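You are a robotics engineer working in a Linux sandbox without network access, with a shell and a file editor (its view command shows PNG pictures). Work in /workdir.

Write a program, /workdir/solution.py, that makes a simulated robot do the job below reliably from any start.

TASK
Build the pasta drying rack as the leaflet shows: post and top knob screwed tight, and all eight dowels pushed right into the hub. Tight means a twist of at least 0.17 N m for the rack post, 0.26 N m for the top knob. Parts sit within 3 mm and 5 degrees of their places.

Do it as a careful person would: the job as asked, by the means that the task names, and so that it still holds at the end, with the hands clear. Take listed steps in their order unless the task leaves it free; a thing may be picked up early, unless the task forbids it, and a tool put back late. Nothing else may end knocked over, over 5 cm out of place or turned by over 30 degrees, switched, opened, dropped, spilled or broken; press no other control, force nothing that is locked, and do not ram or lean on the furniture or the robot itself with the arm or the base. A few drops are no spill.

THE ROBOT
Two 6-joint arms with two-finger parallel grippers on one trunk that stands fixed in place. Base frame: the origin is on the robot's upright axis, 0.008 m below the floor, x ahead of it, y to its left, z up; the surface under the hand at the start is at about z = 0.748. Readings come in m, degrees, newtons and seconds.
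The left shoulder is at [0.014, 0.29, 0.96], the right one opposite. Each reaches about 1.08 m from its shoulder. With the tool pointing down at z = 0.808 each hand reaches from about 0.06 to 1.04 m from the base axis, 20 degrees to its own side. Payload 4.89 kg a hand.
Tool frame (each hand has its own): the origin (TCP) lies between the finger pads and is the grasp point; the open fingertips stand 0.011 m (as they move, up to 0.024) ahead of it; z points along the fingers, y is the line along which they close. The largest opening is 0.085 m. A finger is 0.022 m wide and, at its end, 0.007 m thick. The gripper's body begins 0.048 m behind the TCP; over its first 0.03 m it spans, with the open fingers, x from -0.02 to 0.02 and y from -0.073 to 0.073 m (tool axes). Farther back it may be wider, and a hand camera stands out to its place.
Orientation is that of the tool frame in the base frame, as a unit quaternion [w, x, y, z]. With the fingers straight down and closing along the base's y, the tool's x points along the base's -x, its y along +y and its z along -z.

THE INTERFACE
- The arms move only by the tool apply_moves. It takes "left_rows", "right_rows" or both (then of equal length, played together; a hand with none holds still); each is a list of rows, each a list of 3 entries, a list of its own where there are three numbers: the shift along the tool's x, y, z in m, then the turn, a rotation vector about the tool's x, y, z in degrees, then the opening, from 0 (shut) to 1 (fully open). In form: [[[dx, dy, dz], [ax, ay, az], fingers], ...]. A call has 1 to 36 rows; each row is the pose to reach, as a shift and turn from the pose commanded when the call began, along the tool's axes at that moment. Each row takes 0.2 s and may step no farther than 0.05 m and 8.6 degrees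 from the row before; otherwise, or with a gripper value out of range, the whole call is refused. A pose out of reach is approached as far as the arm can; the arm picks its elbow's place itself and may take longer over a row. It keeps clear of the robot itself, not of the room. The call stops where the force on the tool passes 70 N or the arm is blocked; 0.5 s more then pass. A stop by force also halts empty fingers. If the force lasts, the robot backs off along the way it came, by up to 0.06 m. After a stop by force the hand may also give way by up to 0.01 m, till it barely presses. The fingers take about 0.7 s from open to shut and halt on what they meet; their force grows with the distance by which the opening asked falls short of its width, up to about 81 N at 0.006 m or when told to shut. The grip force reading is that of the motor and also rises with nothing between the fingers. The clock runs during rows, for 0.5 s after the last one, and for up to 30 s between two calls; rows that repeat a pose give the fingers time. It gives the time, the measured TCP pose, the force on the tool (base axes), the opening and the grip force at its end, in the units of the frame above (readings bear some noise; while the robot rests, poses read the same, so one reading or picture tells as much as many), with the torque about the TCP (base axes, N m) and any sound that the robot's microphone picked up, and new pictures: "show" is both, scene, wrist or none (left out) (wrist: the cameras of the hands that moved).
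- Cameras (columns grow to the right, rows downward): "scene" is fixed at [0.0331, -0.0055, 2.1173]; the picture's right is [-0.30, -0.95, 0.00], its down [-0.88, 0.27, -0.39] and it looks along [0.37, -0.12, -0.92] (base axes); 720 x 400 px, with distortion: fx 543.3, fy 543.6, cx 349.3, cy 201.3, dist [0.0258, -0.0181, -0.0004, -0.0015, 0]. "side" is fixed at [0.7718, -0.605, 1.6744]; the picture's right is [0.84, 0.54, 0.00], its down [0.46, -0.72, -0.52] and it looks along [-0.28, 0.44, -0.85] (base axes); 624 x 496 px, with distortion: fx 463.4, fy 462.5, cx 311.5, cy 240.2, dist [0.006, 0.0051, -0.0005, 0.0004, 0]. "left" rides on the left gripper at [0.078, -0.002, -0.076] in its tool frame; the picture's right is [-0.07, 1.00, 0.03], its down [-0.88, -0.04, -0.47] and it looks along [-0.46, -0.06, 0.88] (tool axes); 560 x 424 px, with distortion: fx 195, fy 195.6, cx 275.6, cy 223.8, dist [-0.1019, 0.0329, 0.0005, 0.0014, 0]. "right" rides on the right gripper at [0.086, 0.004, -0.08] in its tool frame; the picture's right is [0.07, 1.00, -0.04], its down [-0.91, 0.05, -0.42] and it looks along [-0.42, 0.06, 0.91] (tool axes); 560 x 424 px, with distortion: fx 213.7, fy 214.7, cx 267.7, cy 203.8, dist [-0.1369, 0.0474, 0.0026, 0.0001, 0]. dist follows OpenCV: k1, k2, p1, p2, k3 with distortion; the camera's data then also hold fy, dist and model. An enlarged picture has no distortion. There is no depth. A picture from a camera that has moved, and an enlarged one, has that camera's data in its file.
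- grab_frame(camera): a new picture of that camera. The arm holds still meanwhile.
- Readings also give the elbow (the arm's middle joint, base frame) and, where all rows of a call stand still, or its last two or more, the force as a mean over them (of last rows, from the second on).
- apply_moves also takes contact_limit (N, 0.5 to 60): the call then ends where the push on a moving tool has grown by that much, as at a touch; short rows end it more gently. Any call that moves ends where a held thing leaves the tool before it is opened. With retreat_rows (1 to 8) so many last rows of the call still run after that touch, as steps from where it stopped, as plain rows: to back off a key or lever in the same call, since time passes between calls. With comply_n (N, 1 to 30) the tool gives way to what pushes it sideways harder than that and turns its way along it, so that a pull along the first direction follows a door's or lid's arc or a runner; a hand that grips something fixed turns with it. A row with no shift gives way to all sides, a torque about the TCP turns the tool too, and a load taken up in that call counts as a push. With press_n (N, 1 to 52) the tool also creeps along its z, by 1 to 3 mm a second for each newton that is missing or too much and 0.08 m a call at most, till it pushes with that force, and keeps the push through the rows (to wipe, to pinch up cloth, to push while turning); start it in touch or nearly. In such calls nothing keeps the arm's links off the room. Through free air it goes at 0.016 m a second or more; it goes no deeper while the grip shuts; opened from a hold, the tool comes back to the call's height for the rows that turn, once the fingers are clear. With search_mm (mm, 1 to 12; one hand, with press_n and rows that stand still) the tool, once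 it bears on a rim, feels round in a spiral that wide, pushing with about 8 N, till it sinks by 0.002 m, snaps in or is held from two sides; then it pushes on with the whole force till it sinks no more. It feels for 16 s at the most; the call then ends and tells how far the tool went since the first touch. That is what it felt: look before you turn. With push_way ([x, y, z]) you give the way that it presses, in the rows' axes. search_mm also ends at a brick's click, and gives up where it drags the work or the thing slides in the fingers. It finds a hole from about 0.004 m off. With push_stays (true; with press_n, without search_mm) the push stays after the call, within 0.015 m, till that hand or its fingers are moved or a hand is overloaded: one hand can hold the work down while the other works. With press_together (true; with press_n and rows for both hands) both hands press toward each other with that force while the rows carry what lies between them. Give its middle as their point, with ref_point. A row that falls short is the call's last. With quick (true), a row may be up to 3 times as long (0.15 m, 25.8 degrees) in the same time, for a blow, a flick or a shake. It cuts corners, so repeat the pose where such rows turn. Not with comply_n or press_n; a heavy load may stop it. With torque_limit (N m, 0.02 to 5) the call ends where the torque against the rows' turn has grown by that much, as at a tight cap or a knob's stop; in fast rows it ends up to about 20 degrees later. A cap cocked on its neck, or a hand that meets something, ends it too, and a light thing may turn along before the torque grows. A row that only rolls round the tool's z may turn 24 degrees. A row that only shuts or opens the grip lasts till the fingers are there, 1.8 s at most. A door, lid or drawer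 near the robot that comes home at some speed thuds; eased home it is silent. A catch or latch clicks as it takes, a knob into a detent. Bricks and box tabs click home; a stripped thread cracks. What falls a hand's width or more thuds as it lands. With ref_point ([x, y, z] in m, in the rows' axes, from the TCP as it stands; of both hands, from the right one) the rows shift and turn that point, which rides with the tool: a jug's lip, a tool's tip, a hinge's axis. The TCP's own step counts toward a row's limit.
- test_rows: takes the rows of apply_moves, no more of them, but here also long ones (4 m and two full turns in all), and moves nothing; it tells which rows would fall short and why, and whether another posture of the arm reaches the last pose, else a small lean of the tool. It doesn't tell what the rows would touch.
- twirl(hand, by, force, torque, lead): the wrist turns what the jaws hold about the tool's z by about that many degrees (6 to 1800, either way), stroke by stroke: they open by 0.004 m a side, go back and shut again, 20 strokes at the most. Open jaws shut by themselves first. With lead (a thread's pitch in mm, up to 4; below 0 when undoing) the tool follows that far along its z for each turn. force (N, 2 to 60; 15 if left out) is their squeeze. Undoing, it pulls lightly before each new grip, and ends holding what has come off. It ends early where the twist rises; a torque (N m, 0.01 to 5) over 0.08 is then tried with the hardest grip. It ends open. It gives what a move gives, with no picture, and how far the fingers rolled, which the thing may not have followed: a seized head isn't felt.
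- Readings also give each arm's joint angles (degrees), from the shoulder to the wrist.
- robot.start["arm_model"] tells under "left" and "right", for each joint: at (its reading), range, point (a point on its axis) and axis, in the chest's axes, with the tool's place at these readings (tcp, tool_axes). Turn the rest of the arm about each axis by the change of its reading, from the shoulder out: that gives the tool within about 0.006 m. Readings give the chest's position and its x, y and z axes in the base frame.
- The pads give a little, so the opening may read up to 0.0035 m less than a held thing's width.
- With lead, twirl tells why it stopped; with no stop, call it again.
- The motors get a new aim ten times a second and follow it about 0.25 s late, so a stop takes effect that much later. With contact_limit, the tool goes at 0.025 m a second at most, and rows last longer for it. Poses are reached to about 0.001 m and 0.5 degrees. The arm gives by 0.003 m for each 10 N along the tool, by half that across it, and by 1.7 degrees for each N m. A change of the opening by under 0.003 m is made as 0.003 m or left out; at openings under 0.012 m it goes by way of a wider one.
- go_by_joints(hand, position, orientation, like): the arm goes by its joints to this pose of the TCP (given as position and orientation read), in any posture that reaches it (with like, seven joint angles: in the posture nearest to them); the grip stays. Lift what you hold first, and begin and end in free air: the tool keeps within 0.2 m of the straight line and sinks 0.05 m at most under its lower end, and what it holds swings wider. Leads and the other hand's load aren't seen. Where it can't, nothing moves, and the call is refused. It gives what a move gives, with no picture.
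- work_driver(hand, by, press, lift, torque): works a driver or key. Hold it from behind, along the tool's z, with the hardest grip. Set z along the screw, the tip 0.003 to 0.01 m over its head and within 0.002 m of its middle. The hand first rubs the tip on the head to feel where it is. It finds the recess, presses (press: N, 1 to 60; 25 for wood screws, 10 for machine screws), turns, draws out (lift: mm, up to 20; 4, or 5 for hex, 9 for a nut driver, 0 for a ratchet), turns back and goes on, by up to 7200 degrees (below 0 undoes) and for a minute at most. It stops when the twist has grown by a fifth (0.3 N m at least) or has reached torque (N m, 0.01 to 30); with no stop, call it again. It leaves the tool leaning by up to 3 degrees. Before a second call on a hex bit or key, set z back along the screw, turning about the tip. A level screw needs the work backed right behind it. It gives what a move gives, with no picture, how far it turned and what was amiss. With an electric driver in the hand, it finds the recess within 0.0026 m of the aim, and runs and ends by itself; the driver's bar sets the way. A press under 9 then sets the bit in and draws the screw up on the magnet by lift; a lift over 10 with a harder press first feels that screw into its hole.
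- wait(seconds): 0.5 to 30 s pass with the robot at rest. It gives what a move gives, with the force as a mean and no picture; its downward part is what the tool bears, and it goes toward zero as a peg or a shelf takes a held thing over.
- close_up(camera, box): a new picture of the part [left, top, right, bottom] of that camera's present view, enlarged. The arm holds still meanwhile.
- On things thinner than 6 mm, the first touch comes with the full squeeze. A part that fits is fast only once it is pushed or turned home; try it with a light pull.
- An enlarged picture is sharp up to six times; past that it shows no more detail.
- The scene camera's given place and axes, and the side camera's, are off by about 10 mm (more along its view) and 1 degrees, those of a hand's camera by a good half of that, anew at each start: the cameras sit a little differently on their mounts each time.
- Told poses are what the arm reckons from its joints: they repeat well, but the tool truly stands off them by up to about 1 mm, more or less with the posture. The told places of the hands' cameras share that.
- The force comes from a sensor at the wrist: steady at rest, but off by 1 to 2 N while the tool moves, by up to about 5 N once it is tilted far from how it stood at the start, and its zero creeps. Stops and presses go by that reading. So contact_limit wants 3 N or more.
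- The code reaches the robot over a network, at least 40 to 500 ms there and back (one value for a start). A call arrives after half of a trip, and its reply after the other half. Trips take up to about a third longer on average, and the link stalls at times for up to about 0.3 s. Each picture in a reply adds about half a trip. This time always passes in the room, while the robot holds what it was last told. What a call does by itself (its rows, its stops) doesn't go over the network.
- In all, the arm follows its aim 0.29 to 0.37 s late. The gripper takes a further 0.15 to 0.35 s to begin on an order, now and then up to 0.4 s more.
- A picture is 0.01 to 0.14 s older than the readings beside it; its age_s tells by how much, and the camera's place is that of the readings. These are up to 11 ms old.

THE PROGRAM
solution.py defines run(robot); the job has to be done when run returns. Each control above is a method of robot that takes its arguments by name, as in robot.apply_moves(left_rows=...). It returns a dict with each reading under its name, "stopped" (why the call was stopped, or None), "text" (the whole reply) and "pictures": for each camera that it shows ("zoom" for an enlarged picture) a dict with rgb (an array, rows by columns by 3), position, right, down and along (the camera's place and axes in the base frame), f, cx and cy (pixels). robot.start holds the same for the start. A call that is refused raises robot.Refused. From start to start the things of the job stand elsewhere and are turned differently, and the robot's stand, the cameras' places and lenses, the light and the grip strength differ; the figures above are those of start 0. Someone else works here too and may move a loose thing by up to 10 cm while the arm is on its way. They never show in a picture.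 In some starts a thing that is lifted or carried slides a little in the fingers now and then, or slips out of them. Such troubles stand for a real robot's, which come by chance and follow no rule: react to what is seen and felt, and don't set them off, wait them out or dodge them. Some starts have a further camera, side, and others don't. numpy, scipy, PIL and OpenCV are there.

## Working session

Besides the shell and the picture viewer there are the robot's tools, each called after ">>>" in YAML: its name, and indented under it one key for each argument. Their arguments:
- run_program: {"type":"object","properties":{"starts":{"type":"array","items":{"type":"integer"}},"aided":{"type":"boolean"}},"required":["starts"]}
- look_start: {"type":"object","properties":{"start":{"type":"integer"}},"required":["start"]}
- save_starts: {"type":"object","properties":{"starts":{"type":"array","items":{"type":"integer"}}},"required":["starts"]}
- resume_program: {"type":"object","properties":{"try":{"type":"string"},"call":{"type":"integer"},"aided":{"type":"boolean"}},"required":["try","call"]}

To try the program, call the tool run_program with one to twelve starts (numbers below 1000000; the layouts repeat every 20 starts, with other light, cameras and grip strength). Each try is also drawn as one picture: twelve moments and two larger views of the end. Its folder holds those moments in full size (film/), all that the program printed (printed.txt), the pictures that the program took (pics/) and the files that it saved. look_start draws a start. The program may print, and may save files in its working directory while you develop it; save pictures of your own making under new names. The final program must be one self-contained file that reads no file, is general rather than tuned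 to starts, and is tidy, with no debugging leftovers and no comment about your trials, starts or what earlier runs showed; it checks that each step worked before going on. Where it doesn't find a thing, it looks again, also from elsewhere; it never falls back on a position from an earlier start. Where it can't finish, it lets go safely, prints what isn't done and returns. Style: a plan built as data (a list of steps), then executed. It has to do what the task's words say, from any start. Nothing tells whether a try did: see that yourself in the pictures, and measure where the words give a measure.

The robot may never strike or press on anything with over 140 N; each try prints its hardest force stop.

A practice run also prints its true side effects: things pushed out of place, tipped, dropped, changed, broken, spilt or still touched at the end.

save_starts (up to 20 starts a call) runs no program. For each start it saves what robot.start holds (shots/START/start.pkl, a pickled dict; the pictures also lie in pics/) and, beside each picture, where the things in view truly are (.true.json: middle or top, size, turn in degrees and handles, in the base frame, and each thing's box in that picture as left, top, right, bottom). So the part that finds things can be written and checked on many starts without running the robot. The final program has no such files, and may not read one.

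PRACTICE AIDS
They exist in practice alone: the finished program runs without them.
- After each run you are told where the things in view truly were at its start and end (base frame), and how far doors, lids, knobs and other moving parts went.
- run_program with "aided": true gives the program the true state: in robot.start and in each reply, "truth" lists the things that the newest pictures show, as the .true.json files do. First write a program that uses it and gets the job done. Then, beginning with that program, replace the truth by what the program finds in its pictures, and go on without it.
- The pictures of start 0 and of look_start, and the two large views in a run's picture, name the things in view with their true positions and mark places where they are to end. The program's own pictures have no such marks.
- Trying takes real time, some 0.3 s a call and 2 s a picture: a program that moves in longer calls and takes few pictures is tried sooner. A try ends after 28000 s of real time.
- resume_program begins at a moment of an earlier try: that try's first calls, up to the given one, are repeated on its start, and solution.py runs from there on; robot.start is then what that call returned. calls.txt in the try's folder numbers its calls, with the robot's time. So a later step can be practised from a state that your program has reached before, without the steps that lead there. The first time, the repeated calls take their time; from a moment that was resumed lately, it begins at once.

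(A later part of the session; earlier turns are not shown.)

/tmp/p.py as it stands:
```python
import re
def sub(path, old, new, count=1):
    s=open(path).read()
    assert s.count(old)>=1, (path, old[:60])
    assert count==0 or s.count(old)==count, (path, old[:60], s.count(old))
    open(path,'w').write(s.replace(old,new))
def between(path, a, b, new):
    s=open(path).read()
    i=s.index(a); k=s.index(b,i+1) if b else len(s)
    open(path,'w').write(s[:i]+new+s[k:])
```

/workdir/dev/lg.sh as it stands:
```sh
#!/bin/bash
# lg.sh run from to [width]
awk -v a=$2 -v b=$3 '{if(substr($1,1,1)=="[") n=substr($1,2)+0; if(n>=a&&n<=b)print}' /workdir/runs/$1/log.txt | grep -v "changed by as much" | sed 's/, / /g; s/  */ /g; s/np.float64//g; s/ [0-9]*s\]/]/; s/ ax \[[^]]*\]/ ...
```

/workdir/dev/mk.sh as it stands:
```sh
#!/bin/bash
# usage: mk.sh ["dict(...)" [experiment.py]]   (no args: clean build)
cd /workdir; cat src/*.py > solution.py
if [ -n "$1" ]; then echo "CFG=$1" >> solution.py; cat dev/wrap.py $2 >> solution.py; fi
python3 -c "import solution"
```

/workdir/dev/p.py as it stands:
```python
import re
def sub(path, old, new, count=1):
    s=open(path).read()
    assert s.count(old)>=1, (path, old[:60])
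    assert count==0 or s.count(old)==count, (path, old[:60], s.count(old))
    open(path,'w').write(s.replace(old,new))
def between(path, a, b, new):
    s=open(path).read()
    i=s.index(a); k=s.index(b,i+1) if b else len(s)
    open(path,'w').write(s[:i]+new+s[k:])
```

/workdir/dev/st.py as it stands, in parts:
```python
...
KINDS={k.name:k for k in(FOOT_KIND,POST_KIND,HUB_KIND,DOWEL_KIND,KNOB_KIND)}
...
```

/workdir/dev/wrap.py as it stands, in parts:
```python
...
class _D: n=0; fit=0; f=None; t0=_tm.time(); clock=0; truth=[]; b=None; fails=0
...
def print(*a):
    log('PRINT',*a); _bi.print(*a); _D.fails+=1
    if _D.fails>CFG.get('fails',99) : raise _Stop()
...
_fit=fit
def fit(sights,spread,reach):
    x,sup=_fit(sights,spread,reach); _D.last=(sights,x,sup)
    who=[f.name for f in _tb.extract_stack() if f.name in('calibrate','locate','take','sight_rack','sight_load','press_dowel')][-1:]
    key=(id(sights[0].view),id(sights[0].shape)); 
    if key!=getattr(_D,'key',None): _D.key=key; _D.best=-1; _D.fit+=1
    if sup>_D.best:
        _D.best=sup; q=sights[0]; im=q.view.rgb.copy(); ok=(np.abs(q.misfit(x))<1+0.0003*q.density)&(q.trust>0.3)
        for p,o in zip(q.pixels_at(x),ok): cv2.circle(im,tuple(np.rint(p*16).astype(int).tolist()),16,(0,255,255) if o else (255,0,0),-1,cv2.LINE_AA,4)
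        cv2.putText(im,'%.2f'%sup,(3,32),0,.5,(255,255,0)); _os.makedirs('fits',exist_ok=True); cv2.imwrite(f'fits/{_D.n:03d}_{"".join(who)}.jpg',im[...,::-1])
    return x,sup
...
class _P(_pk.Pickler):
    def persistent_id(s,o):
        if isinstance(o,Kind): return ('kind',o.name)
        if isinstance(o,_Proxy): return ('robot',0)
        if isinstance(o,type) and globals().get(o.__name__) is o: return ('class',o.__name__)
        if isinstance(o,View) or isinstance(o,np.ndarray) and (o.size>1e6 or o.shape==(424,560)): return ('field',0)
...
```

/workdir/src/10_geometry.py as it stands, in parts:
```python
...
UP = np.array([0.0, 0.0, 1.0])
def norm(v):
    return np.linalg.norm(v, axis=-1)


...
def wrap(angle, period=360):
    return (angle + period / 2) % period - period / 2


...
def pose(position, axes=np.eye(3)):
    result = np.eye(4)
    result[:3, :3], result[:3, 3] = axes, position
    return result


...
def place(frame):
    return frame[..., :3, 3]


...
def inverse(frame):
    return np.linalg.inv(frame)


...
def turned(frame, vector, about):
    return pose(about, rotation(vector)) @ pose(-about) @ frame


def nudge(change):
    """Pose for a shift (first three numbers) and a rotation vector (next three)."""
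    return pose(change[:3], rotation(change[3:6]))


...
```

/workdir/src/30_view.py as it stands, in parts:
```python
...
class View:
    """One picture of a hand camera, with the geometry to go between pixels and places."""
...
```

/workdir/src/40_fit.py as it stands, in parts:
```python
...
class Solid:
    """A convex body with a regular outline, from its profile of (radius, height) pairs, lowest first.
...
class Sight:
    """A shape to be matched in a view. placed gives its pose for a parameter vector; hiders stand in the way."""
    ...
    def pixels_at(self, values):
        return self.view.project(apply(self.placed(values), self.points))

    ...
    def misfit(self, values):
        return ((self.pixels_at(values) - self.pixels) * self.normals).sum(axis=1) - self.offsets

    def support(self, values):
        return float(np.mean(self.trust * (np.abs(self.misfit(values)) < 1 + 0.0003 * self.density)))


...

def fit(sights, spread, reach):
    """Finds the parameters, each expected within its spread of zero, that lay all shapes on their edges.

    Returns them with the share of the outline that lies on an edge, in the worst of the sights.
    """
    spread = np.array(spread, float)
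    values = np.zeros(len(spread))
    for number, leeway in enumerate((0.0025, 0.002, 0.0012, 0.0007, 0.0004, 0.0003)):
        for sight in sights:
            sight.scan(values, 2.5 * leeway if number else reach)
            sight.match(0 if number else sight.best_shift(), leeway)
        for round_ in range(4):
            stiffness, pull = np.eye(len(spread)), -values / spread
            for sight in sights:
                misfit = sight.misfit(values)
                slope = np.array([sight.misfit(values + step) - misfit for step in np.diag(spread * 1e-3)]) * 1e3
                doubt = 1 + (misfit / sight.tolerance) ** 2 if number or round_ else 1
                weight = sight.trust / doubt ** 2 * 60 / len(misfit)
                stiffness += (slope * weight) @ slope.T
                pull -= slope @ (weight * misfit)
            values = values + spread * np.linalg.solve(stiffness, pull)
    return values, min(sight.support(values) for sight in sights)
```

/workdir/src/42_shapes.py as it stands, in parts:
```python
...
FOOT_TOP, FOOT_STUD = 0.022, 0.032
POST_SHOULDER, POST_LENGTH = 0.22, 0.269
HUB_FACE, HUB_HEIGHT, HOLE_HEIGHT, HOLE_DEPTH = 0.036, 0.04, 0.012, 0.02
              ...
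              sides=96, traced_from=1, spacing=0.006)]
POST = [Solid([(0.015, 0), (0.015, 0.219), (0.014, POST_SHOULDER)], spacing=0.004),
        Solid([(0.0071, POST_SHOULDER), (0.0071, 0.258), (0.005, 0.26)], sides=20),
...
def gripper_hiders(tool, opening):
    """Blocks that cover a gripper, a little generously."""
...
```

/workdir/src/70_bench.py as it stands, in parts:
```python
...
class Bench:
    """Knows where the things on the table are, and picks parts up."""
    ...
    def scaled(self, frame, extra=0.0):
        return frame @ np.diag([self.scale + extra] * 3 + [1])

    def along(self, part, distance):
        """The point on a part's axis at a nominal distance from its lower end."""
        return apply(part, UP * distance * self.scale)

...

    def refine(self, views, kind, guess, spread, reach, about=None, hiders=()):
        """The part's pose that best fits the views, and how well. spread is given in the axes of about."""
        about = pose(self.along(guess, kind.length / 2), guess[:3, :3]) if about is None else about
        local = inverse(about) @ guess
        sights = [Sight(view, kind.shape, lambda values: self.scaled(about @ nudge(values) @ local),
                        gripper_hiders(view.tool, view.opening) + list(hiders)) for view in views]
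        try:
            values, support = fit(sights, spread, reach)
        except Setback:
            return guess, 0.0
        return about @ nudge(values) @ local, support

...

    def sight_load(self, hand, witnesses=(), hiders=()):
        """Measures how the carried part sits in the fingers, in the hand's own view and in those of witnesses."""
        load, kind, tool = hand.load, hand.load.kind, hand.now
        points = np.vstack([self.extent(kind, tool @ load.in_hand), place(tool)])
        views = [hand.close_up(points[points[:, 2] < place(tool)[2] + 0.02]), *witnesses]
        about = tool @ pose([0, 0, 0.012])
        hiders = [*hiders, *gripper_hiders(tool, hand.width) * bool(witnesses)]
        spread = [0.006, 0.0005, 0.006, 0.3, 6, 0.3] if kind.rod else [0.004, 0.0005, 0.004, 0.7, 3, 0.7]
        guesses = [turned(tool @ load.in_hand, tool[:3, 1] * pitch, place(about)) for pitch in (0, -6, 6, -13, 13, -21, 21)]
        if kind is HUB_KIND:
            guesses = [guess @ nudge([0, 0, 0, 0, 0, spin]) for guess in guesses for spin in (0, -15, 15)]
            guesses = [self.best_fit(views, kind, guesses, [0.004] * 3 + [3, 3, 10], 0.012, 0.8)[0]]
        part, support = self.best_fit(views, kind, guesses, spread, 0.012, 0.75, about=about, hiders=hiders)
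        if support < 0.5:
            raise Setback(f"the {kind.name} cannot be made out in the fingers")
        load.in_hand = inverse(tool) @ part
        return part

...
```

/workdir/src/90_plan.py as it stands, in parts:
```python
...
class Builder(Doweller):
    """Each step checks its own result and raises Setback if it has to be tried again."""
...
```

View /workdir/viz/a.png

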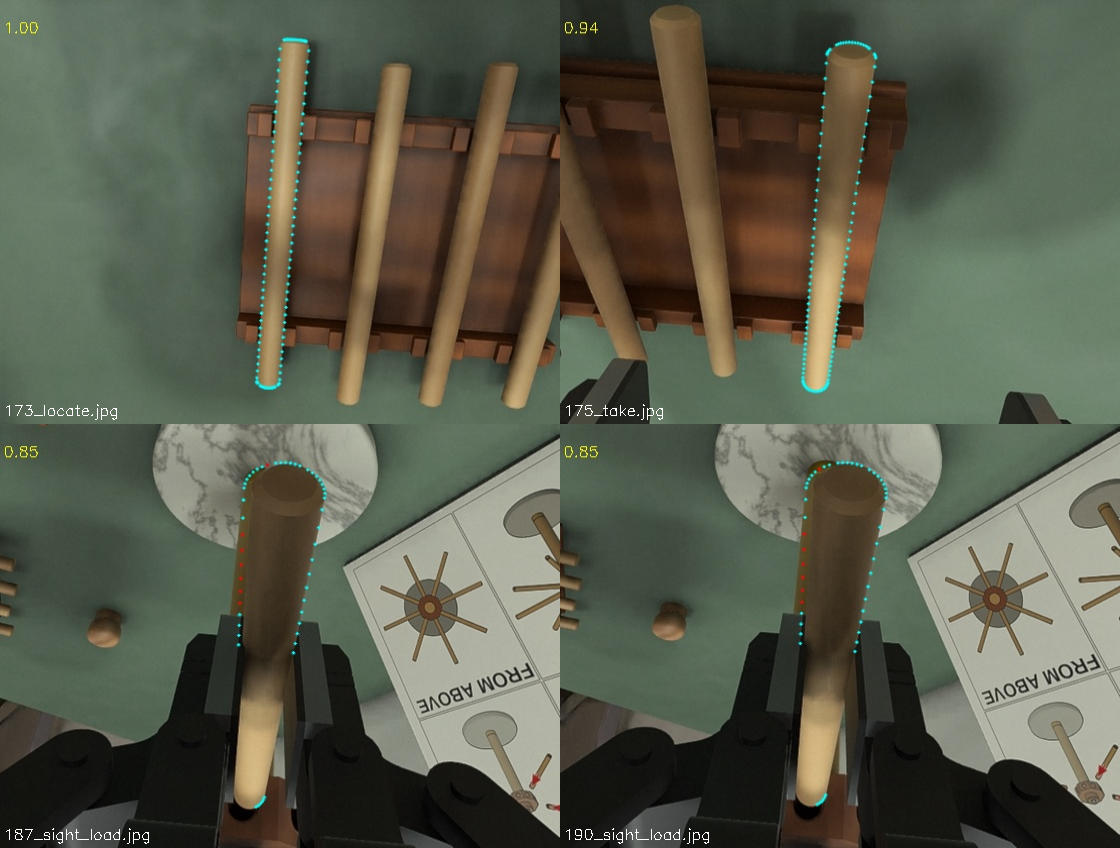

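```bash
cd /workdir; sed -n 184,192p runs/028_start103/calls.txt | cut -c1-150; ls runs/028_start103/pics | grep png | sed -n 45,75p | tr '\n' ' '; cat dev/st.py
```

```text
184 356.6 s close_up
185 358.3 s apply_moves
186 358.5 s close_up
187 358.7 s close_up
188 360.5 s apply_moves
189 360.6 s close_up
190 360.9 s close_up
191 362.8 s apply_moves
192 364.0 s apply_moves
1033_zoom.png 1044_zoom.png 1045_zoom.png 1047_zoom.png 1049_zoom.png 1050_zoom.png 1052_zoom.png 1053_zoom.png 1055_zoom.png 1056_zoom.png 1069_zoom.png 1070_zoom.png 1072_zoom.png 1074_zoom.png 1075_zoom.png 1077_zoom.png 1078_zoom.png 1093_zoom.png 1094_zoom.png 1097_side.png 1100_side.png 1103_right.png 1104_zoom.png 1106_zoom.png 1108_zoom.png 1114_zoom.png 1115_zoom.png 1128_side.png 1130_zoom.png 1197_side.png 160_side.png # load a saved Builder state offline
import sys,glob,pickle; sys.path.insert(0,'/workdir/dev')
for f in sorted(glob.glob('/workdir/src/*.py')): exec(open(f).read())
np.set_printoptions(precision=3,suppress=True,linewidth=200)
KINDS={k.name:k for k in(FOOT_KIND,POST_KIND,HUB_KIND,DOWEL_KIND,KNOB_KIND)}
def state(run,step,n=0):
    class U(pickle.Unpickler):
        def persistent_load(s,i): return {'kind':lambda:KINDS[i[1]],'robot':lambda:None,'class':lambda:globals()[i[1]],'field':lambda:None}[i[0]]()
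    b=U(open(sorted(glob.glob(f'/workdir/runs/{run}/state/{step:02d}_*'))[n],'rb')).load()[2]; r=b.pilot.room
    r.field=np.float32(ndimage.distance_transform_edt(~(np.arange(0,.8,.01)<=r.heights[...,None]))*.01); return b
def put(h,tool):
    h.rig.reading[h.side+'_position']=place(tool); h.rig.reading[h.side+'_orientation']=np.roll(Rotation.from_matrix(tool[:3,:3]).as_quat(),1); h.aim=tool
```

```bash
cd /workdir; df -h . | tail -1; ls runs/028_start103/state; cat > dev/t.py <<'E'
from p import *
sub('dev/wrap.py','''        _D.best=sup; q=sights[0]; im=q.view.rgb.copy(); ok=(np.abs(q.misfit(x))<1+0.0003*q.density)&(q.trust>0.3)
        for p,o in zip(q.pixels_at(x),ok): cv2.circle(im,tuple(np.rint(p*16).astype(int).tolist()),16,(0,255,255) if o else (255,0,0),-1,cv2.LINE_AA,4)
''','''        _D.best=sup; ims=[]
        for q in sights[:2]:
            im=q.view.rgb.copy(); ok=(np.abs(q.misfit(x))<1+0.0003*q.density)&(q.trust>0.3)
            for p,o in zip(q.pixels_at(x),ok): cv2.circle(im,tuple(np.rint(p*16).astype(int).tolist()),16,(0,255,255) if o else (255,0,0),-1,cv2.LINE_AA,4)
            ims.append(cv2.resize(im,(560,424)))
        im=np.hstack(ims)
''')
sub('dev/wrap.py','''_NAMES=''','''def _dump(name,views,**k):
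    V=[]
    for v in views:
        d=dict(v.__dict__); d['rgb']=cv2.imencode('.jpg',v.rgb,[cv2.IMWRITE_JPEG_QUALITY,97,cv2.IMWRITE_JPEG_SAMPLING_FACTOR,cv2.IMWRITE_JPEG_SAMPLING_FACTOR_444])[1]; d['camera']=(v.camera.seat,v.camera.correction); V.append(d)
    _os.makedirs('cases',exist_ok=True); _pk.dump(dict(views=V,truth=_D.truth,**k),open(f'cases/{_D.n:04d}_{name}.pkl','wb'))
_best_fit=Bench.best_fit
def _bf(b,views,kind,guesses,*a,**k):
    r=_best_fit(b,views,kind,guesses,*a,**k)
    who=[f.name for f in _tb.extract_stack() if f.name in('locate','take','sight_rack','sight_load','press_dowel')][-1]
    shapes={id(globals()[n]):n for n in('FOOT','POST','HUB','DOWEL','KNOB','BLOCK')}
    k=dict(k,hiders=[(shapes[id(s)],at) for s,at in k.get('hiders',())])
    _dump(who+'_'+kind.name,views,kind=kind.name,guesses=guesses,args=a,opts=k,scale=b.scale,base=b.base,result=r,now=[h.now for h in b.hands]); return r
Bench.best_fit=_bf
_NAMES=''')
E
python3 dev/t.py; dev/mk.sh "dict(fails=0,stop=6,state='/workdir/runs/028_start103/state/$(ls runs/028_start103/state | grep ^05 | head -1)')"
```

```text
/dev/vda        252G  4.1G   78G   6% /
01_35.pkl
02_51.pkl
03_73.pkl
04_131.pkl
05_153.pkl
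05_289.pkl
05_425.pkl
06_516.pkl
07_620.pkl
08_687.pkl
08_740.pkl
09_794.pkl
10_842.pkl
11_885.pkl
12_938.pkl
13_1034.pkl
14_1037.pkl
15_1064.pkl
16_1132.pkl
```

>>> resume_program:
  try: "028_start103"
  call: 153
  aided: true

```text
start 103: the program ran to its end; ended at 294 s after 0 calls; force stops 0; side effects: none; picture: runs/029_start103/film.png
truly, at the start (base frame, m): marble foot middle [0.682, 0.086, 0.755], turned 96.0 degrees; rack hub middle [0.654, 0.261, 0.759], turned -96.0 degrees; drying dowel middle [0.606, 0.478, 0.763], turned -97.0 degrees; drying dowel middle [0.603, 0.435, 0.763], turned -97.0 degrees; drying dowel middle [0.601, 0.393, 0.763], turned -97.0 degrees; drying dowel middle [0.589, 0.351, 0.763], turned -97.0 degrees; drying dowel middle [0.524, -0.193, 0.763], turned -65.0 degrees; drying dowel middle [0.544, -0.229, 0.763], turned -65.0 degrees; drying dowel middle [0.557, -0.272, 0.763], turned -65.0 degrees; drying dowel middle [0.577, -0.308, 0.763], turned -65.0 degrees; rack post middle [0.496, 0.044, 0.771], turned -146.0 degrees; top knob middle [0.659, -0.141, 0.756], turned -59.0 degrees; dowel cradle middle [0.551, -0.251, 0.75], turned -65.0 degrees; chilli oil bottle middle [0.475, -0.469, 0.839], turned 80.0 degrees; dowel cradle middle [0.601, 0.414, 0.75], turned -97.0 degrees; post cradle middle [0.482, 0.064, 0.754], turned 34.0 degrees
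truly, at the end (base frame, m): marble foot middle [0.682, 0.086, 0.755], turned 89.0 degrees; rack hub middle [0.682, 0.086, 0.999], turned -108.0 degrees; drying dowel middle [0.606, 0.478, 0.763], turned -97.0 degrees; drying dowel middle [0.603, 0.435, 0.763], turned -97.0 degrees; drying dowel middle [0.601, 0.393, 0.763], turned -97.0 degrees; drying dowel middle [0.589, 0.351, 0.763], turned -97.0 degrees; drying dowel middle [0.524, -0.193, 0.763], turned -65.0 degrees; drying dowel middle [0.544, -0.229, 0.763], turned -65.0 degrees; drying dowel middle [0.557, -0.272, 0.763], turned -65.0 degrees; drying dowel middle [0.577, -0.308, 0.763], turned -65.0 degrees; rack post middle [0.682, 0.086, 0.894], turned 1.0 degrees; top knob middle [0.722, -0.2, 0.756], turned -57.0 degrees; chilli oil bottle middle [0.475, -0.469, 0.839], turned 80.0 degrees; leaflet middle [0.9, 0.279, 0.876], turned -86.0 degrees; post cradle middle [0.482, 0.064, 0.754], turned 34.0 degrees
CRASH
```

```bash
cd /workdir; tail -20 runs/029_start103/log.txt
```

```text
[153 0s] == STEP 5 push dowel 1 into the hub real 178
[153 0s] Traceback (most recent call last):
  File "solution.py", line 2241, in run
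    else: _run(px)
          ~~~~^^^^
  File "solution.py", line 2112, in run
    if not any(succeeds(robot, name, *actions) for actions in tries):
           ~~~^^^^^^^^^^^^^^^^^^^^^^^^^^^^^^^^^^^^^^^^^^^^^^^^^^^^^^
  File "solution.py", line 2112, in <genexpr>
    if not any(succeeds(robot, name, *actions) for actions in tries):
               ~~~~~~~~^^^^^^^^^^^^^^^^^^^^^^^
  File "solution.py", line 2100, in succeeds
    action()
    ~~~~~~^^
  File "solution.py", line 2234, in g
    if i: _os.makedirs('state',exist_ok=True); _P(open(f'state/{i:02d}_{_D.n}.pkl','wb')).dump((i,_D.n,b))
                                               ~~~~~~~~~~~~~~~~~~~~~~~~~~~~~~~~~~~~~~~~~~~~~~~^^^^^^^^^^^^
_pickle.PicklingError: Can't pickle <class '<run_path>.Builder'>: import of module '<run_path>' failed

[153 0s] END real 178
```

```bash
cd /workdir; sed -i "s/if isinstance(o,type) and globals().get(o.__name__) is o:/if isinstance(o,type) and o.__module__==__name__:/" dev/wrap.py; cat > dev/from.sh <<'E'
#!/bin/bash
# usage: from.sh RUN STEP "extra cfg" [experiment]
cd /workdir; f=$(ls runs/$1/state | grep "^$(printf %02d $2)_" | sort -t_ -k2 -n | head -1)
dev/mk.sh "dict($3,state='/workdir/runs/$1/state/$f')" $4; echo $f
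E
chmod +x dev/from.sh; dev/from.sh 028_start103 5 "fails=0,stop=6"
```

```text
05_153.pkl
```

>>> resume_program:
  try: "028_start103"
  call: 153
  aided: true

```text
start 103: the program ran to its end; ended at 456 s after 129 calls; force stops 0; side effects: rack hub is still touched; rack arm1 is still touched; picture: runs/030_start103/film.png
truly, at the start (base frame, m): marble foot middle [0.682, 0.086, 0.755], turned 96.0 degrees; rack hub middle [0.654, 0.261, 0.759], turned -96.0 degrees; drying dowel middle [0.606, 0.478, 0.763], turned -97.0 degrees; drying dowel middle [0.603, 0.435, 0.763], turned -97.0 degrees; drying dowel middle [0.601, 0.393, 0.763], turned -97.0 degrees; drying dowel middle [0.589, 0.351, 0.763], turned -97.0 degrees; drying dowel middle [0.524, -0.193, 0.763], turned -65.0 degrees; drying dowel middle [0.544, -0.229, 0.763], turned -65.0 degrees; drying dowel middle [0.557, -0.272, 0.763], turned -65.0 degrees; drying dowel middle [0.577, -0.308, 0.763], turned -65.0 degrees; rack post middle [0.496, 0.044, 0.771], turned -146.0 degrees; top knob middle [0.659, -0.141, 0.756], turned -59.0 degrees; dowel cradle middle [0.551, -0.251, 0.75], turned -65.0 degrees; chilli oil bottle middle [0.475, -0.469, 0.839], turned 80.0 degrees; dowel cradle middle [0.601, 0.414, 0.75], turned -97.0 degrees; post cradle middle [0.482, 0.064, 0.754], turned 34.0 degrees
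truly, at the end (base frame, m): marble foot middle [0.682, 0.086, 0.755], turned 89.0 degrees; rack hub middle [0.682, 0.086, 0.999], turned -93.0 degrees; drying dowel middle [0.606, 0.48, 0.763], turned -98.0 degrees; drying dowel middle [0.598, 0.178, 0.99], turned -138.0 degrees; drying dowel middle [0.601, 0.394, 0.763], turned -98.0 degrees; drying dowel middle [0.589, 0.352, 0.763], turned -98.0 degrees; drying dowel middle [0.524, -0.193, 0.763], turned -65.0 degrees; drying dowel middle [0.544, -0.229, 0.763], turned -65.0 degrees; drying dowel middle [0.557, -0.272, 0.763], turned -65.0 degrees; drying dowel middle [0.577, -0.308, 0.763], turned -65.0 degrees; rack post middle [0.682, 0.086, 0.894], turned 0.0 degrees; top knob middle [0.722, -0.2, 0.756], turned -57.0 degrees; post cradle middle [0.482, 0.064, 0.754], turned 34.0 degrees; dowel cradle middle [0.601, 0.415, 0.75], turned -98.0 degrees; leaflet middle [0.9, 0.279, 0.876], turned -86.0 degrees
Trying to push dowel 1 into the hub: the dowel does not find its hole
```

```bash
cd /workdir; dev/lg.sh 030_start103 170 230 200; ls runs/030_start103/fits | tr '\n' ' '; cat > dev/mont.py <<'E'
import sys,cv2,numpy as np,glob
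ims=[]
for a in sys.argv[1:]:
    for f in sorted(glob.glob(a)):
        I=cv2.imread(f)
        for im in (np.hsplit(I,2) if I.shape[1]>1000 else [I]):
            im=cv2.resize(im,(560,424)); cv2.putText(im,f.split('/')[-1],(3,415),0,.5,(255,255,255)); ims.append(im)
n=4 if len(ims)>6 else 2
while len(ims)%n: ims.append(ims[0]*0)
cv2.imwrite('/workdir/viz/a.png',np.vstack([np.hstack(ims[k:k+n]) for k in range(0,len(ims),n)]))
E
python3 dev/mont.py $(ls runs/030_start103/fits/*sight_load* | head -3)
```

```text
[170] rack right hub at [681 86 999] sup 0.88 err [-0.5 -0.2 -0.1] tilt 0 yaw -3.5
[174] locate dowel at [604 436 761] sup 0.99 err [0.8 0.6 -1.8] tilt 90 1
[174] grasp cost 0.12 left z [0.55 -0.07 -0.83]
[180] fetched left w 0.012 in_hand [-83.495 0. 71.933] [0.841 -0. -0.541]
[182] rack right hub at [681 86 999] sup 0.88 err [-0.7 -0. -0.1] tilt 0 yaw -3.6
[185] load dowel at [590 190 994] sup 0.75 err [-2.6 2.3 2.8] tilt 90 in_hand [-80.856 -0.734 67.75 ] [0.838 0.003 -0.546]
[188] load dowel at [594 187 991] sup 0.75 err [-2.2 2.5 2.4] tilt 90 in_hand [-81.57 -0.792 68.747] [0.837 0.004 -0.547]
[197] pushed 6.9 of 23.7 sliding 3 home False
[199] load dowel at [607 171 993] sup 0.72 err [-3.3 3.2 2.7] tilt 90 in_hand [-79.614 -0.279 68.321] [0.833 0.002 -0.553]
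[201] rack right hub at [682 86 999] sup 0.88 err [-0.4 -0.2 -0. ] tilt 0 yaw -3.5
[204] load dowel at [595 185 991] sup 0.85 err [-1. 1.1 1.6] tilt 88 in_hand [-82.246 0.081 69.482] [0.841 0.002 -0.542]
[207] load dowel at [588 191 993] sup 0.72 err [-5.9 6. 3.4] tilt 89 in_hand [-76.864 -0.297 66.116] [0.825 -0.005 -0.566]
[210] load dowel at [597 183 988] sup 0.84 err [-0.9 1.7 1.3] tilt 88 in_hand [-82.032 0.168 69.808] [0.841 0. -0.541]
[213] load dowel at [592 187 991] sup 0.81 err [-0.8 2.2 1. ] tilt 89 in_hand [-81.657 0.461 69.989] [0.838 0. -0.546]
[222] pushed 7.4 of 23.6 sliding 4 home False
[224] load dowel at [607 170 993] sup 0.72 err [-2.4 2.3 2.1] tilt 90 in_hand [-80.208 -0.243 68.987] [0.834 -0.001 -0.552]
[226] rack right hub at [681 86 999] sup 0.87 err [-0.8 -0.2 -0.1] tilt 0 yaw -3.3
[229] load dowel at [596 184 989] sup 0.84 err [0.9 -0. 0.4] tilt 89 in_hand [-84.321 0.463 70.895] [0.847 0.001 -0.532]
156_sight_rack.jpg 162_sight_rack.jpg 163_sight_rack.jpg 170_sight_rack.jpg 174_locate.jpg 176_take.jpg 182_sight_rack.jpg 185_sight_load.jpg 188_sight_load.jpg 199_sight_load.jpg 201_sight_rack.jpg 204_sight_load.jpg 207_sight_load.jpg 210_sight_load.jpg 213_sight_load.jpg 224_sight_load.jpg 226_sight_rack.jpg 229_sight_load.jpg 232_sight_load.jpg 245_sight_load.jpg 247_sight_rack.jpg 250_sight_load.jpg 263_sight_load.jpg 265_sight_rack.jpg 268_sight_load.jpg 281_sight_load.jpg 
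```

View /workdir/viz/a.png

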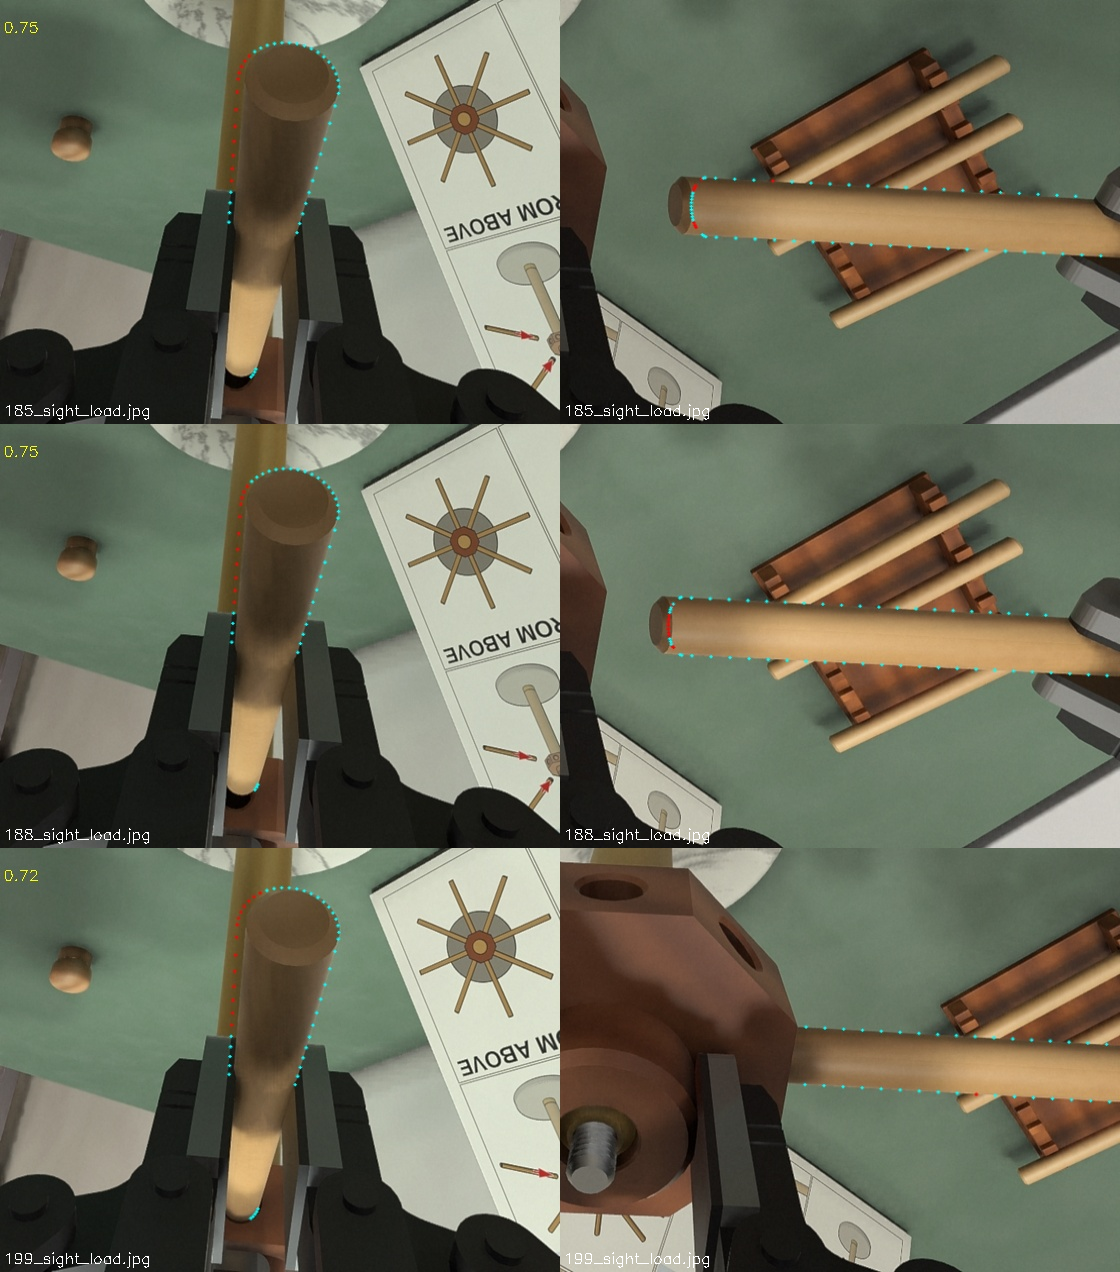

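```bash
cd /workdir; cat > dev/cases.py <<'E'
# offline replay of recorded fits
from st import *
import types,time
NAMES={'foot':'marble foot','post':'rack post','hub':'rack hub','dowel':'drying dowel','knob':'top knob'}
def load(f):
    c=types.SimpleNamespace(**pickle.load(open(f,'rb'))); V=[]
    for d in c.views:
        v=View.__new__(View); v.__dict__.update(d); v.rgb=cv2.imdecode(d['rgb'],1); v.camera=types.SimpleNamespace(seat=d['camera'][0],correction=d['camera'][1]); V.append(v)
    c.views=V; c.kind=KINDS[c.kind]; c.opts['hiders']=[(globals()[n],at) for n,at in c.opts['hiders']]
    c.b=Builder.__new__(Builder); c.b.scale=c.scale; c.b.base=c.base; c.name=f.split('runs/')[1].replace('cases/','')[:-4]
    return c
def err(c,part):
    m=c.b.along(part,c.kind.length/2); T=[t for t in c.truth if t['name']==NAMES[c.kind.name]]
    return min(((m-t['centre'])*1000 for t in T),key=norm).round(1) if T else np.full(3,np.nan)
E
cat > dev/t.py <<'E'
from p import *
sub('src/40_fit.py','''    for number, leeway in enumerate((0.0025, 0.002, 0.0012, 0.0007, 0.0004, 0.0003)):
''','''    for number, leeway in enumerate(np.minimum((0.0025, 0.002, 0.0012, 0.0007, 0.0004, 0.0003), most_leeway)):
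''')
sub('src/40_fit.py','def fit(sights, spread, reach):','def fit(sights, spread, reach, most_leeway=1.0):')
sub('src/70_bench.py','def refine(self, views, kind, guess, spread, reach, about=None','def refine(self, views, kind, guess, spread, reach, leeway=1.0, about=None')
sub('src/70_bench.py','fit(sights, spread, reach)','fit(sights, spread, reach, leeway)')
sub('dev/wrap.py','def fit(sights,spread,reach):\n    x,sup=_fit(sights,spread,reach)','def fit(sights,*a):\n    x,sup=_fit(sights,*a)')
E
python3 dev/t.py; cat > dev/t2.py <<'E'
from cases import *
for f in sorted(glob.glob('/workdir/runs/030_start103/cases/*sight_load*')):
    c=load(f); s=f'{c.name[-22:-16]} g {err(c,c.guesses[0])}'
    for reach,lee in((.012,1),(.012,.0012),(.012,.0007),(.012,.0004),(.001,.0007)):
        p,sup=c.b.refine(c.views,c.kind,c.guesses[0],c.args[0],reach,lee,**c.opts); s+=f' | {sup:.2f} {norm(err(c,p)):.1f}'
    print(s)
E
python3 dev/t2.py
```

```text
/0185_ g [ 0.8 -0.7  0.2] | 0.70 1.3 | 0.70 1.3 | 0.70 1.3 | 0.70 1.3 | 0.70 1.3
/0188_ g [-3.   3.3  2.8] | 0.73 1.0 | 0.73 1.0 | 0.73 1.0 | 0.73 1.0 | 0.84 2.5
/0199_ g [-2.3  1.6  2.9] | 0.72 5.4 | 0.93 1.2 | 0.93 1.2 | 0.93 1.2 | 0.93 1.2
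/0204_ g [-3.1  3.   2.2] | 0.73 4.2 | 0.71 3.9 | 0.70 3.5 | 0.74 4.5 | 0.83 2.4
/0207_ g [-1.   1.8  1.3] | 0.69 0.9 | 0.69 0.9 | 0.69 0.9 | 0.69 0.9 | 0.79 2.4
/0210_ g [-5.8  5.9  3.8] | 0.67 4.5 | 0.71 4.6 | 0.73 4.5 | 0.73 4.6 | 0.66 6.5
/0213_ g [-0.9  1.8  0.9] | 0.69 1.0 | 0.69 1.0 | 0.69 1.0 | 0.67 1.0 | 0.66 1.8
/0224_ g [-0.7  1.5  1.4] | 0.71 4.0 | 0.91 0.8 | 0.91 0.8 | 0.91 0.8 | 0.91 0.8
/0229_ g [-2.7  2.8  1.7] | 0.85 1.0 | 0.85 1.0 | 0.85 1.0 | 0.85 1.0 | 0.72 4.4
/0232_ g [1.1 0.1 0.1] | 0.72 1.0 | 0.72 1.0 | 0.72 1.0 | 0.72 1.0 | 0.72 1.0
/0245_ g [-1.1  1.8  1.2] | 0.69 3.5 | 0.91 0.6 | 0.91 0.6 | 0.91 0.6 | 0.91 0.6
/0250_ g [-2.9  4.   1.7] | 0.76 1.3 | 0.76 1.3 | 0.76 1.3 | 0.76 1.3 | 0.79 4.8
/0263_ g [-2.7  3.1  2.3] | 0.71 5.1 | 0.71 5.1 | 0.90 0.6 | 0.70 4.4 | 0.90 0.6
/0268_ g [-3.7  3.7  1.8] | 0.72 4.9 | 0.72 4.9 | 0.72 4.9 | 0.72 4.9 | 0.72 4.9
/0281_ g [-1.3  1.8  1.5] | 0.72 4.7 | 0.72 4.7 | 0.90 0.8 | 0.91 0.8 | 0.90 0.8
```

```bash
cd /workdir; cat >> dev/cases.py <<'E'
import st as _st
_fit=_st.fit; LAST={}
def _f(sights,*a):
    r=_fit(sights,*a); LAST['s']=(sights,r[0]); return r
_st.fit=_f
def draw():
    sights,x=LAST['s']; ims=[]
    for q in sights:
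        im=q.view.rgb.copy(); ok=(np.abs(q.misfit(x))<1+0.0003*q.density)&(q.trust>0.3)
        for p,o in zip(q.pixels_at(x),ok): cv2.circle(im,tuple(np.rint(p*16).astype(int).tolist()),16,(0,255,255) if o else (255,0,0),-1,cv2.LINE_AA,4)
        cv2.putText(im,'%.2f'%q.support(x),(3,32),0,.5,(255,255,0)); ims.append(cv2.resize(im,(560,424))[...,::-1])
    return np.hstack(ims)
E
cat > dev/t2.py <<'E'
from cases import *
I=[]
for n in('0185','0232'):
    c=load(f'/workdir/runs/030_start103/cases/{n}_sight_load_dowel.pkl')
    p,sup=c.b.refine(c.views,c.kind,c.guesses[0],c.args[0],.001,.0007,**c.opts); I.append(draw())
cv2.imwrite('/workdir/viz/a.png',np.vstack(I)); print(c.scale,[t for t in c.truth if 'dowel' in t['name']][0])
E
python3 dev/t2.py; grep -h "calibrated" runs/028*/log.txt | cut -c1-120; python3 - <<'E'
import json,glob
for s in (3,23,43):
    T=json.load(open(glob.glob(f'/workdir/shots/{s}/pics/*scene.true.json')[0]))
    T=T if isinstance(T,list) else T['things']
    print([ (t['name'],t['size']) for t in T if t['name'] in('drying dowel','marble foot','rack post')][:3])
E
```

```text
0.994474093900251 {'name': 'drying dowel', 'centre': [0.606, 0.48, 0.763], 'size': [0.012, 0.012, 0.159], 'yaw': -98.0, 'tilt': 90, 'foot_top_z': [0.756, 0.769]}
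[22 44s] calibrated left [-2.093  6.949 -6.767] s 0.9930 foot at [683  86 755] ax [0. 0. 1.] sup 1.00 err [ 0.6  0.3 -0.
[35 68s] calibrated right [ 5.064 -0.024  0.482] s 0.9945 foot at [682  86 754] ax [0. 0. 1.] sup 1.00 err [ 0.2 -0.2 -1
[22 49s] calibrated left [-6.756  3.854 -2.88 ] s 0.9560 foot at [563 117 753] ax [0. 0. 1.] sup 1.00 err [-0.7 -0.7 -1.
[35 75s] calibrated right [-3.603 -7.792  0.1  ] s 0.9546 foot at [564 118 753] ax [0. 0. 1.] sup 0.99 err [-0.3 -0.2 -1
[22 47s] calibrated left [-3.868  1.875 -6.385] s 0.9921 foot at [ 643 -164  748] ax [0. 0. 1.] sup 1.00 err [-0.3  0.3 
[35 70s] calibrated right [-3.285 -9.002  7.457] s 0.9931 foot at [ 642 -164  748] ax [0. 0. 1.] sup 1.00 err [-0.8  0.1
[22 46s] calibrated left [-1.935  1.625 -1.227] s 0.9556 foot at [748 -64 746] ax [0. 0. 1.] sup 1.00 err [-0.2  0.9 -1.
[35 68s] calibrated right [ 6.944  6.79  -2.056] s 0.9573 foot at [747 -64 748] ax [0. 0. 1.] sup 0.98 err [-0.5  0.8  0
[22 43s] calibrated left [-2.33  -3.533  5.166] s 0.9440 foot at [795 -14 751] ax [0. 0. 1.] sup 0.99 err [-0.4  0.1  0.
[35 64s] calibrated right [-0.553  2.305 -4.721] s 0.9458 foot at [795 -14 751] ax [0. 0. 1.] sup 1.00 err [-0.4  0.  -0
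[22 43s] calibrated left [10.458  4.315  1.275] s 0.9667 foot at [600  43 754] ax [0. 0. 1.] sup 0.99 err [-1.5  0.4 -0.
[35 64s] calibrated right [ 3.934 -6.402  3.042] s 0.9652 foot at [600  43 754] ax [0. 0. 1.] sup 0.98 err [-1.5  0.2  0
[22 51s] calibrated left [-0.928 -7.346  3.294] s 0.9681 foot at [ 622 -216  752] ax [0. 0. 1.] sup 1.00 err [-0.7 -1.1 
[35 76s] calibrated right [-4.586 -0.695 -7.548] s 0.9669 foot at [ 623 -216  752] ax [0. 0. 1.] sup 1.00 err [-0.2 -0.8
[22 44s] calibrated left [ 2.037 -0.602  5.098] s 1.0161 foot at [660 137 754] ax [0. 0. 1.] sup 0.99 err [ 0.3 -0.2  0.
[35 65s] calibrated right [ 4.343 -1.523 -9.381] s 1.0165 foot at [660 137 753] ax [0. 0. 1.] sup 1.00 err [ 0.2  0.  -1
[('marble foot', [0.169, 0.169, 0.032]), ('drying dowel', [0.012, 0.012, 0.159]), ('drying dowel', [0.012, 0.012, 0.159])]
[('marble foot', [0.169, 0.169, 0.032]), ('drying dowel', [0.012, 0.012, 0.159]), ('drying dowel', [0.012, 0.012, 0.159])]
[('marble foot', [0.169, 0.169, 0.032]), ('drying dowel', [0.012, 0.012, 0.159]), ('drying dowel', [0.012, 0.012, 0.159])]
```

View /workdir/viz/a.png

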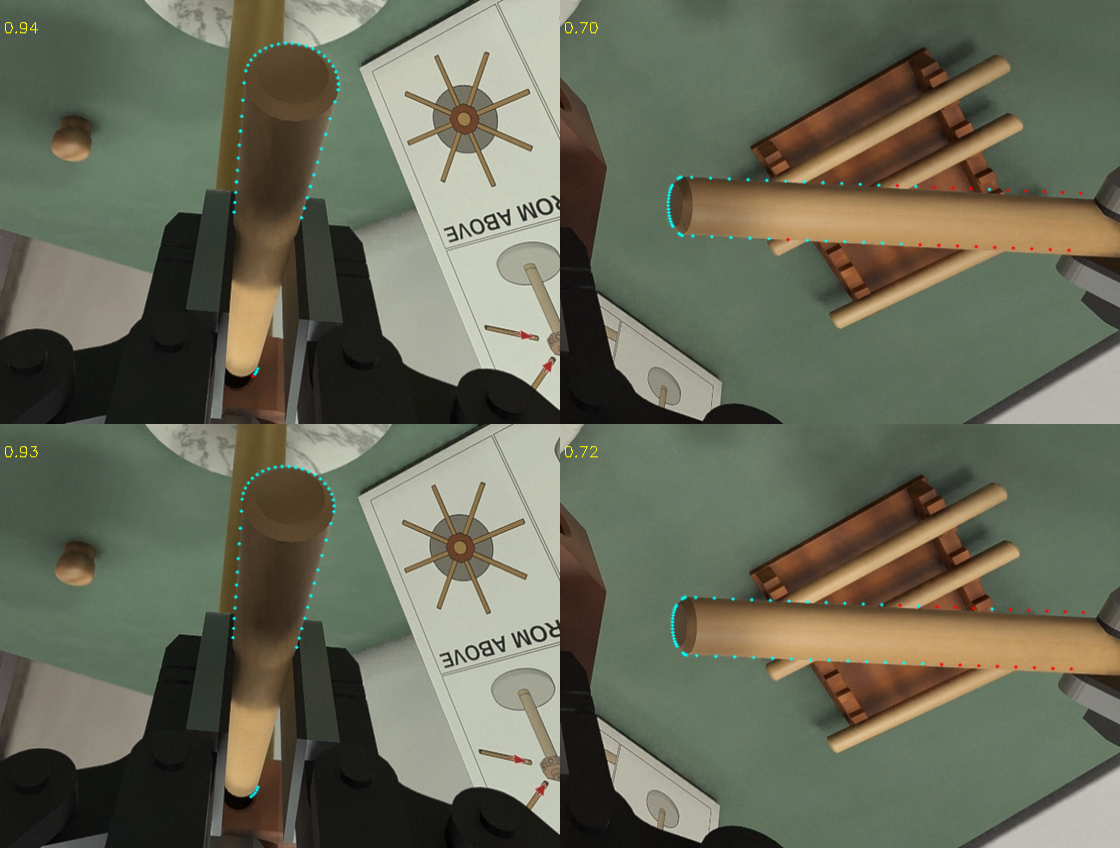

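```bash
cd /workdir; cat > dev/t.py <<'E'
from p import *
between('src/70_bench.py','    def refine(','    def sight_load(','''    def refine(self, views, kind, guess, spread, reach, leeway, about=None, hiders=()):
        """The part's pose that best fits the views, and how well.

        spread is given in the axes of about. Each further view may disagree a little with the first.
        """
        about = pose(self.along(guess, kind.length / 2), guess[:3, :3]) if about is None else about
        local = inverse(about) @ guess

        def placed(number, values):
            return self.scaled(about @ nudge(values) @ local @ nudge(values[6 * number:] * bool(number)))

        sights = [Sight(view, kind.shape, functools.partial(placed, number),
                        gripper_hiders(view.tool, view.opening) + list(hiders)) for number, view in enumerate(views)]
        try:
            values, support = fit(sights, [*spread, *VIEW_SLACK * (len(views) - 1)], reach, leeway)
        except Setback:
            return guess, 0.0
        return about @ nudge(values) @ local, support

    def best_fit(self, views, kind, guesses, spread, reach, enough=0.9, **options):
        """Refines guess after guess until one fits well enough. A rod is then also tried slid along its length."""
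        def search(best, guesses, reach, leeway, enough):
            for guess in guesses:
                if best[1] > enough:
                    break
                result = self.refine(views, kind, guess, spread, reach, leeway, **options)
                best = result if result[1] > best[1] + 0.02 else best
            return best

        best = search((guesses[0], 0.0), guesses[:1], reach, 0.0007, enough)
        best = search(best, guesses, reach, 0.0025, enough)
        if kind.rod and best[1] > 0.35:
            slid = [best[0] @ pose(UP * 0.004 * steps * way) for steps in range(1, 7) for way in (1, -1)]
            best = search(best, slid, 0.003, 0.0012, 0.96)
        return best

''')
sub('src/70_bench.py','''ASKEW = ''','''VIEW_SLACK = [0.0003] * 3 + [0.5] * 3
ASKEW = ''')
sub('src/70_bench.py','spread, 0.012, 0.75, about','spread, 0.012, 0.85, about')
sub('src/40_fit.py','def fit(sights, spread, reach, most_leeway=1.0):','def fit(sights, spread, reach, most_leeway=0.0025):')
sub('src/42_shapes.py','POST = [Solid([(0.015, 0), (0.015, 0.219), (0.014, POST_SHOULDER)], spacing=0.004),','POST = [Solid([(0.015, 0), (0.015, FERRULE), (0.015, 0.219), (0.014, POST_SHOULDER)], creases=(1,), spacing=0.004),')
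sub('src/42_shapes.py','POST_SHOULDER, POST_LENGTH = 0.22, 0.269','FERRULE, POST_SHOULDER, POST_LENGTH = 0.014, 0.22, 0.269')
E
python3 dev/t.py; cat > dev/t2.py <<'E'
from cases import *
rng=np.random.default_rng(0)
for f in sorted(glob.glob('/workdir/runs/030_start103/cases/*sight_load*')):
    c=load(f); s=f'{c.name[-22:-16]} g {err(c,c.guesses[0])}'; ab=c.opts['about']; t0=time.time()
    p,sup=c.b.best_fit(c.views,c.kind,c.guesses,c.args[0],.012,.85,**c.opts); s+=f' | {sup:.2f} {err(c,p)}'
    for k in range(5):
        g=ab@nudge(rng.normal(size=6)*[.004,0,.002,0,3,0])@inverse(ab)@p
        G=[turned(g,ab[:3,1]*a,place(ab)) for a in (0, -6, 6, -13, 13, -21, 21)]
        q,sup=c.b.best_fit(c.views,c.kind,G,c.args[0],.012,.85,**c.opts); s+=f' | {sup:.2f} {norm(place(q)-place(p))*1000:.1f}'
    print(s,'%.1fs'%((time.time()-t0)/6))
E
python3 dev/t2.py
```

```text
/0185_ g [ 0.8 -0.7  0.2] | 0.96 [ 0.8 -0.4  0.1] | 0.96 0.1 | 0.96 0.1 | 0.96 0.1 | 0.96 0.1 | 0.96 0.1 0.9s
/0188_ g [-3.   3.3  2.8] | 0.95 [0.5 0.  0.4] | 0.95 0.0 | 0.95 0.0 | 0.95 0.0 | 0.95 0.0 | 0.95 0.0 1.1s
/0199_ g [-2.3  1.6  2.9] | 0.93 [ 0.4 -0.1  0.6] | 0.93 0.1 | 0.93 0.3 | 0.93 0.1 | 0.93 0.1 | 0.93 0.1 1.0s
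/0204_ g [-3.1  3.   2.2] | 0.95 [ 0.7 -0.9  0.3] | 0.95 0.0 | 0.95 0.0 | 0.95 0.0 | 0.95 0.0 | 0.95 0.0 0.9s
/0207_ g [-1.   1.8  1.3] | 0.92 [ 0.4 -0.1 -0.1] | 0.92 0.1 | 0.92 0.1 | 0.92 0.1 | 0.92 0.4 | 0.92 0.1 1.1s
/0210_ g [-5.8  5.9  3.8] | 0.92 [0.5 0.  0.2] | 0.92 0.2 | 0.92 0.2 | 0.92 0.2 | 0.92 0.1 | 0.92 0.2 1.0s
/0213_ g [-0.9  1.8  0.9] | 0.93 [ 0.9  0.  -0.1] | 0.93 0.1 | 0.93 0.1 | 0.93 0.1 | 0.93 0.1 | 0.93 0.1 1.0s
/0224_ g [-0.7  1.5  1.4] | 0.91 [ 0.7 -0.5  0.1] | 0.91 0.1 | 0.91 0.1 | 0.91 0.1 | 0.91 0.1 | 0.91 0.2 0.9s
/0229_ g [-2.7  2.8  1.7] | 0.93 [ 0.9 -0.1  0.3] | 0.93 0.0 | 0.93 0.0 | 0.93 0.0 | 0.93 0.0 | 0.93 0.0 1.0s
/0232_ g [1.1 0.1 0.1] | 0.93 [ 0.9 -0.1 -0.3] | 0.93 0.0 | 0.93 0.0 | 0.93 0.0 | 0.93 0.0 | 0.93 0.0 1.1s
/0245_ g [-1.1  1.8  1.2] | 0.91 [ 0.6 -0.  -0.1] | 0.91 0.0 | 0.91 0.1 | 0.91 0.1 | 0.91 0.1 | 0.91 0.0 0.9s
/0250_ g [-2.9  4.   1.7] | 0.93 [ 1.2  0.2 -0. ] | 0.93 0.0 | 0.93 0.0 | 0.93 0.0 | 0.93 0.0 | 0.93 0.0 1.0s
/0263_ g [-2.7  3.1  2.3] | 0.90 [ 0.7 -0.1 -0.2] | 0.90 0.3 | 0.90 0.2 | 0.90 0.2 | 0.90 0.2 | 0.90 0.3 1.0s
/0268_ g [-3.7  3.7  1.8] | 0.93 [ 0.2  0.1 -0.3] | 0.93 0.1 | 0.93 0.2 | 0.93 0.2 | 0.93 0.1 | 0.93 0.1 1.2s
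/0281_ g [-1.3  1.8  1.5] | 0.91 [ 0.6 -0.1  0.2] | 0.78 6.7 | 0.78 6.7 | 0.91 0.1 | 0.91 0.1 | 0.91 0.1 1.1s
```

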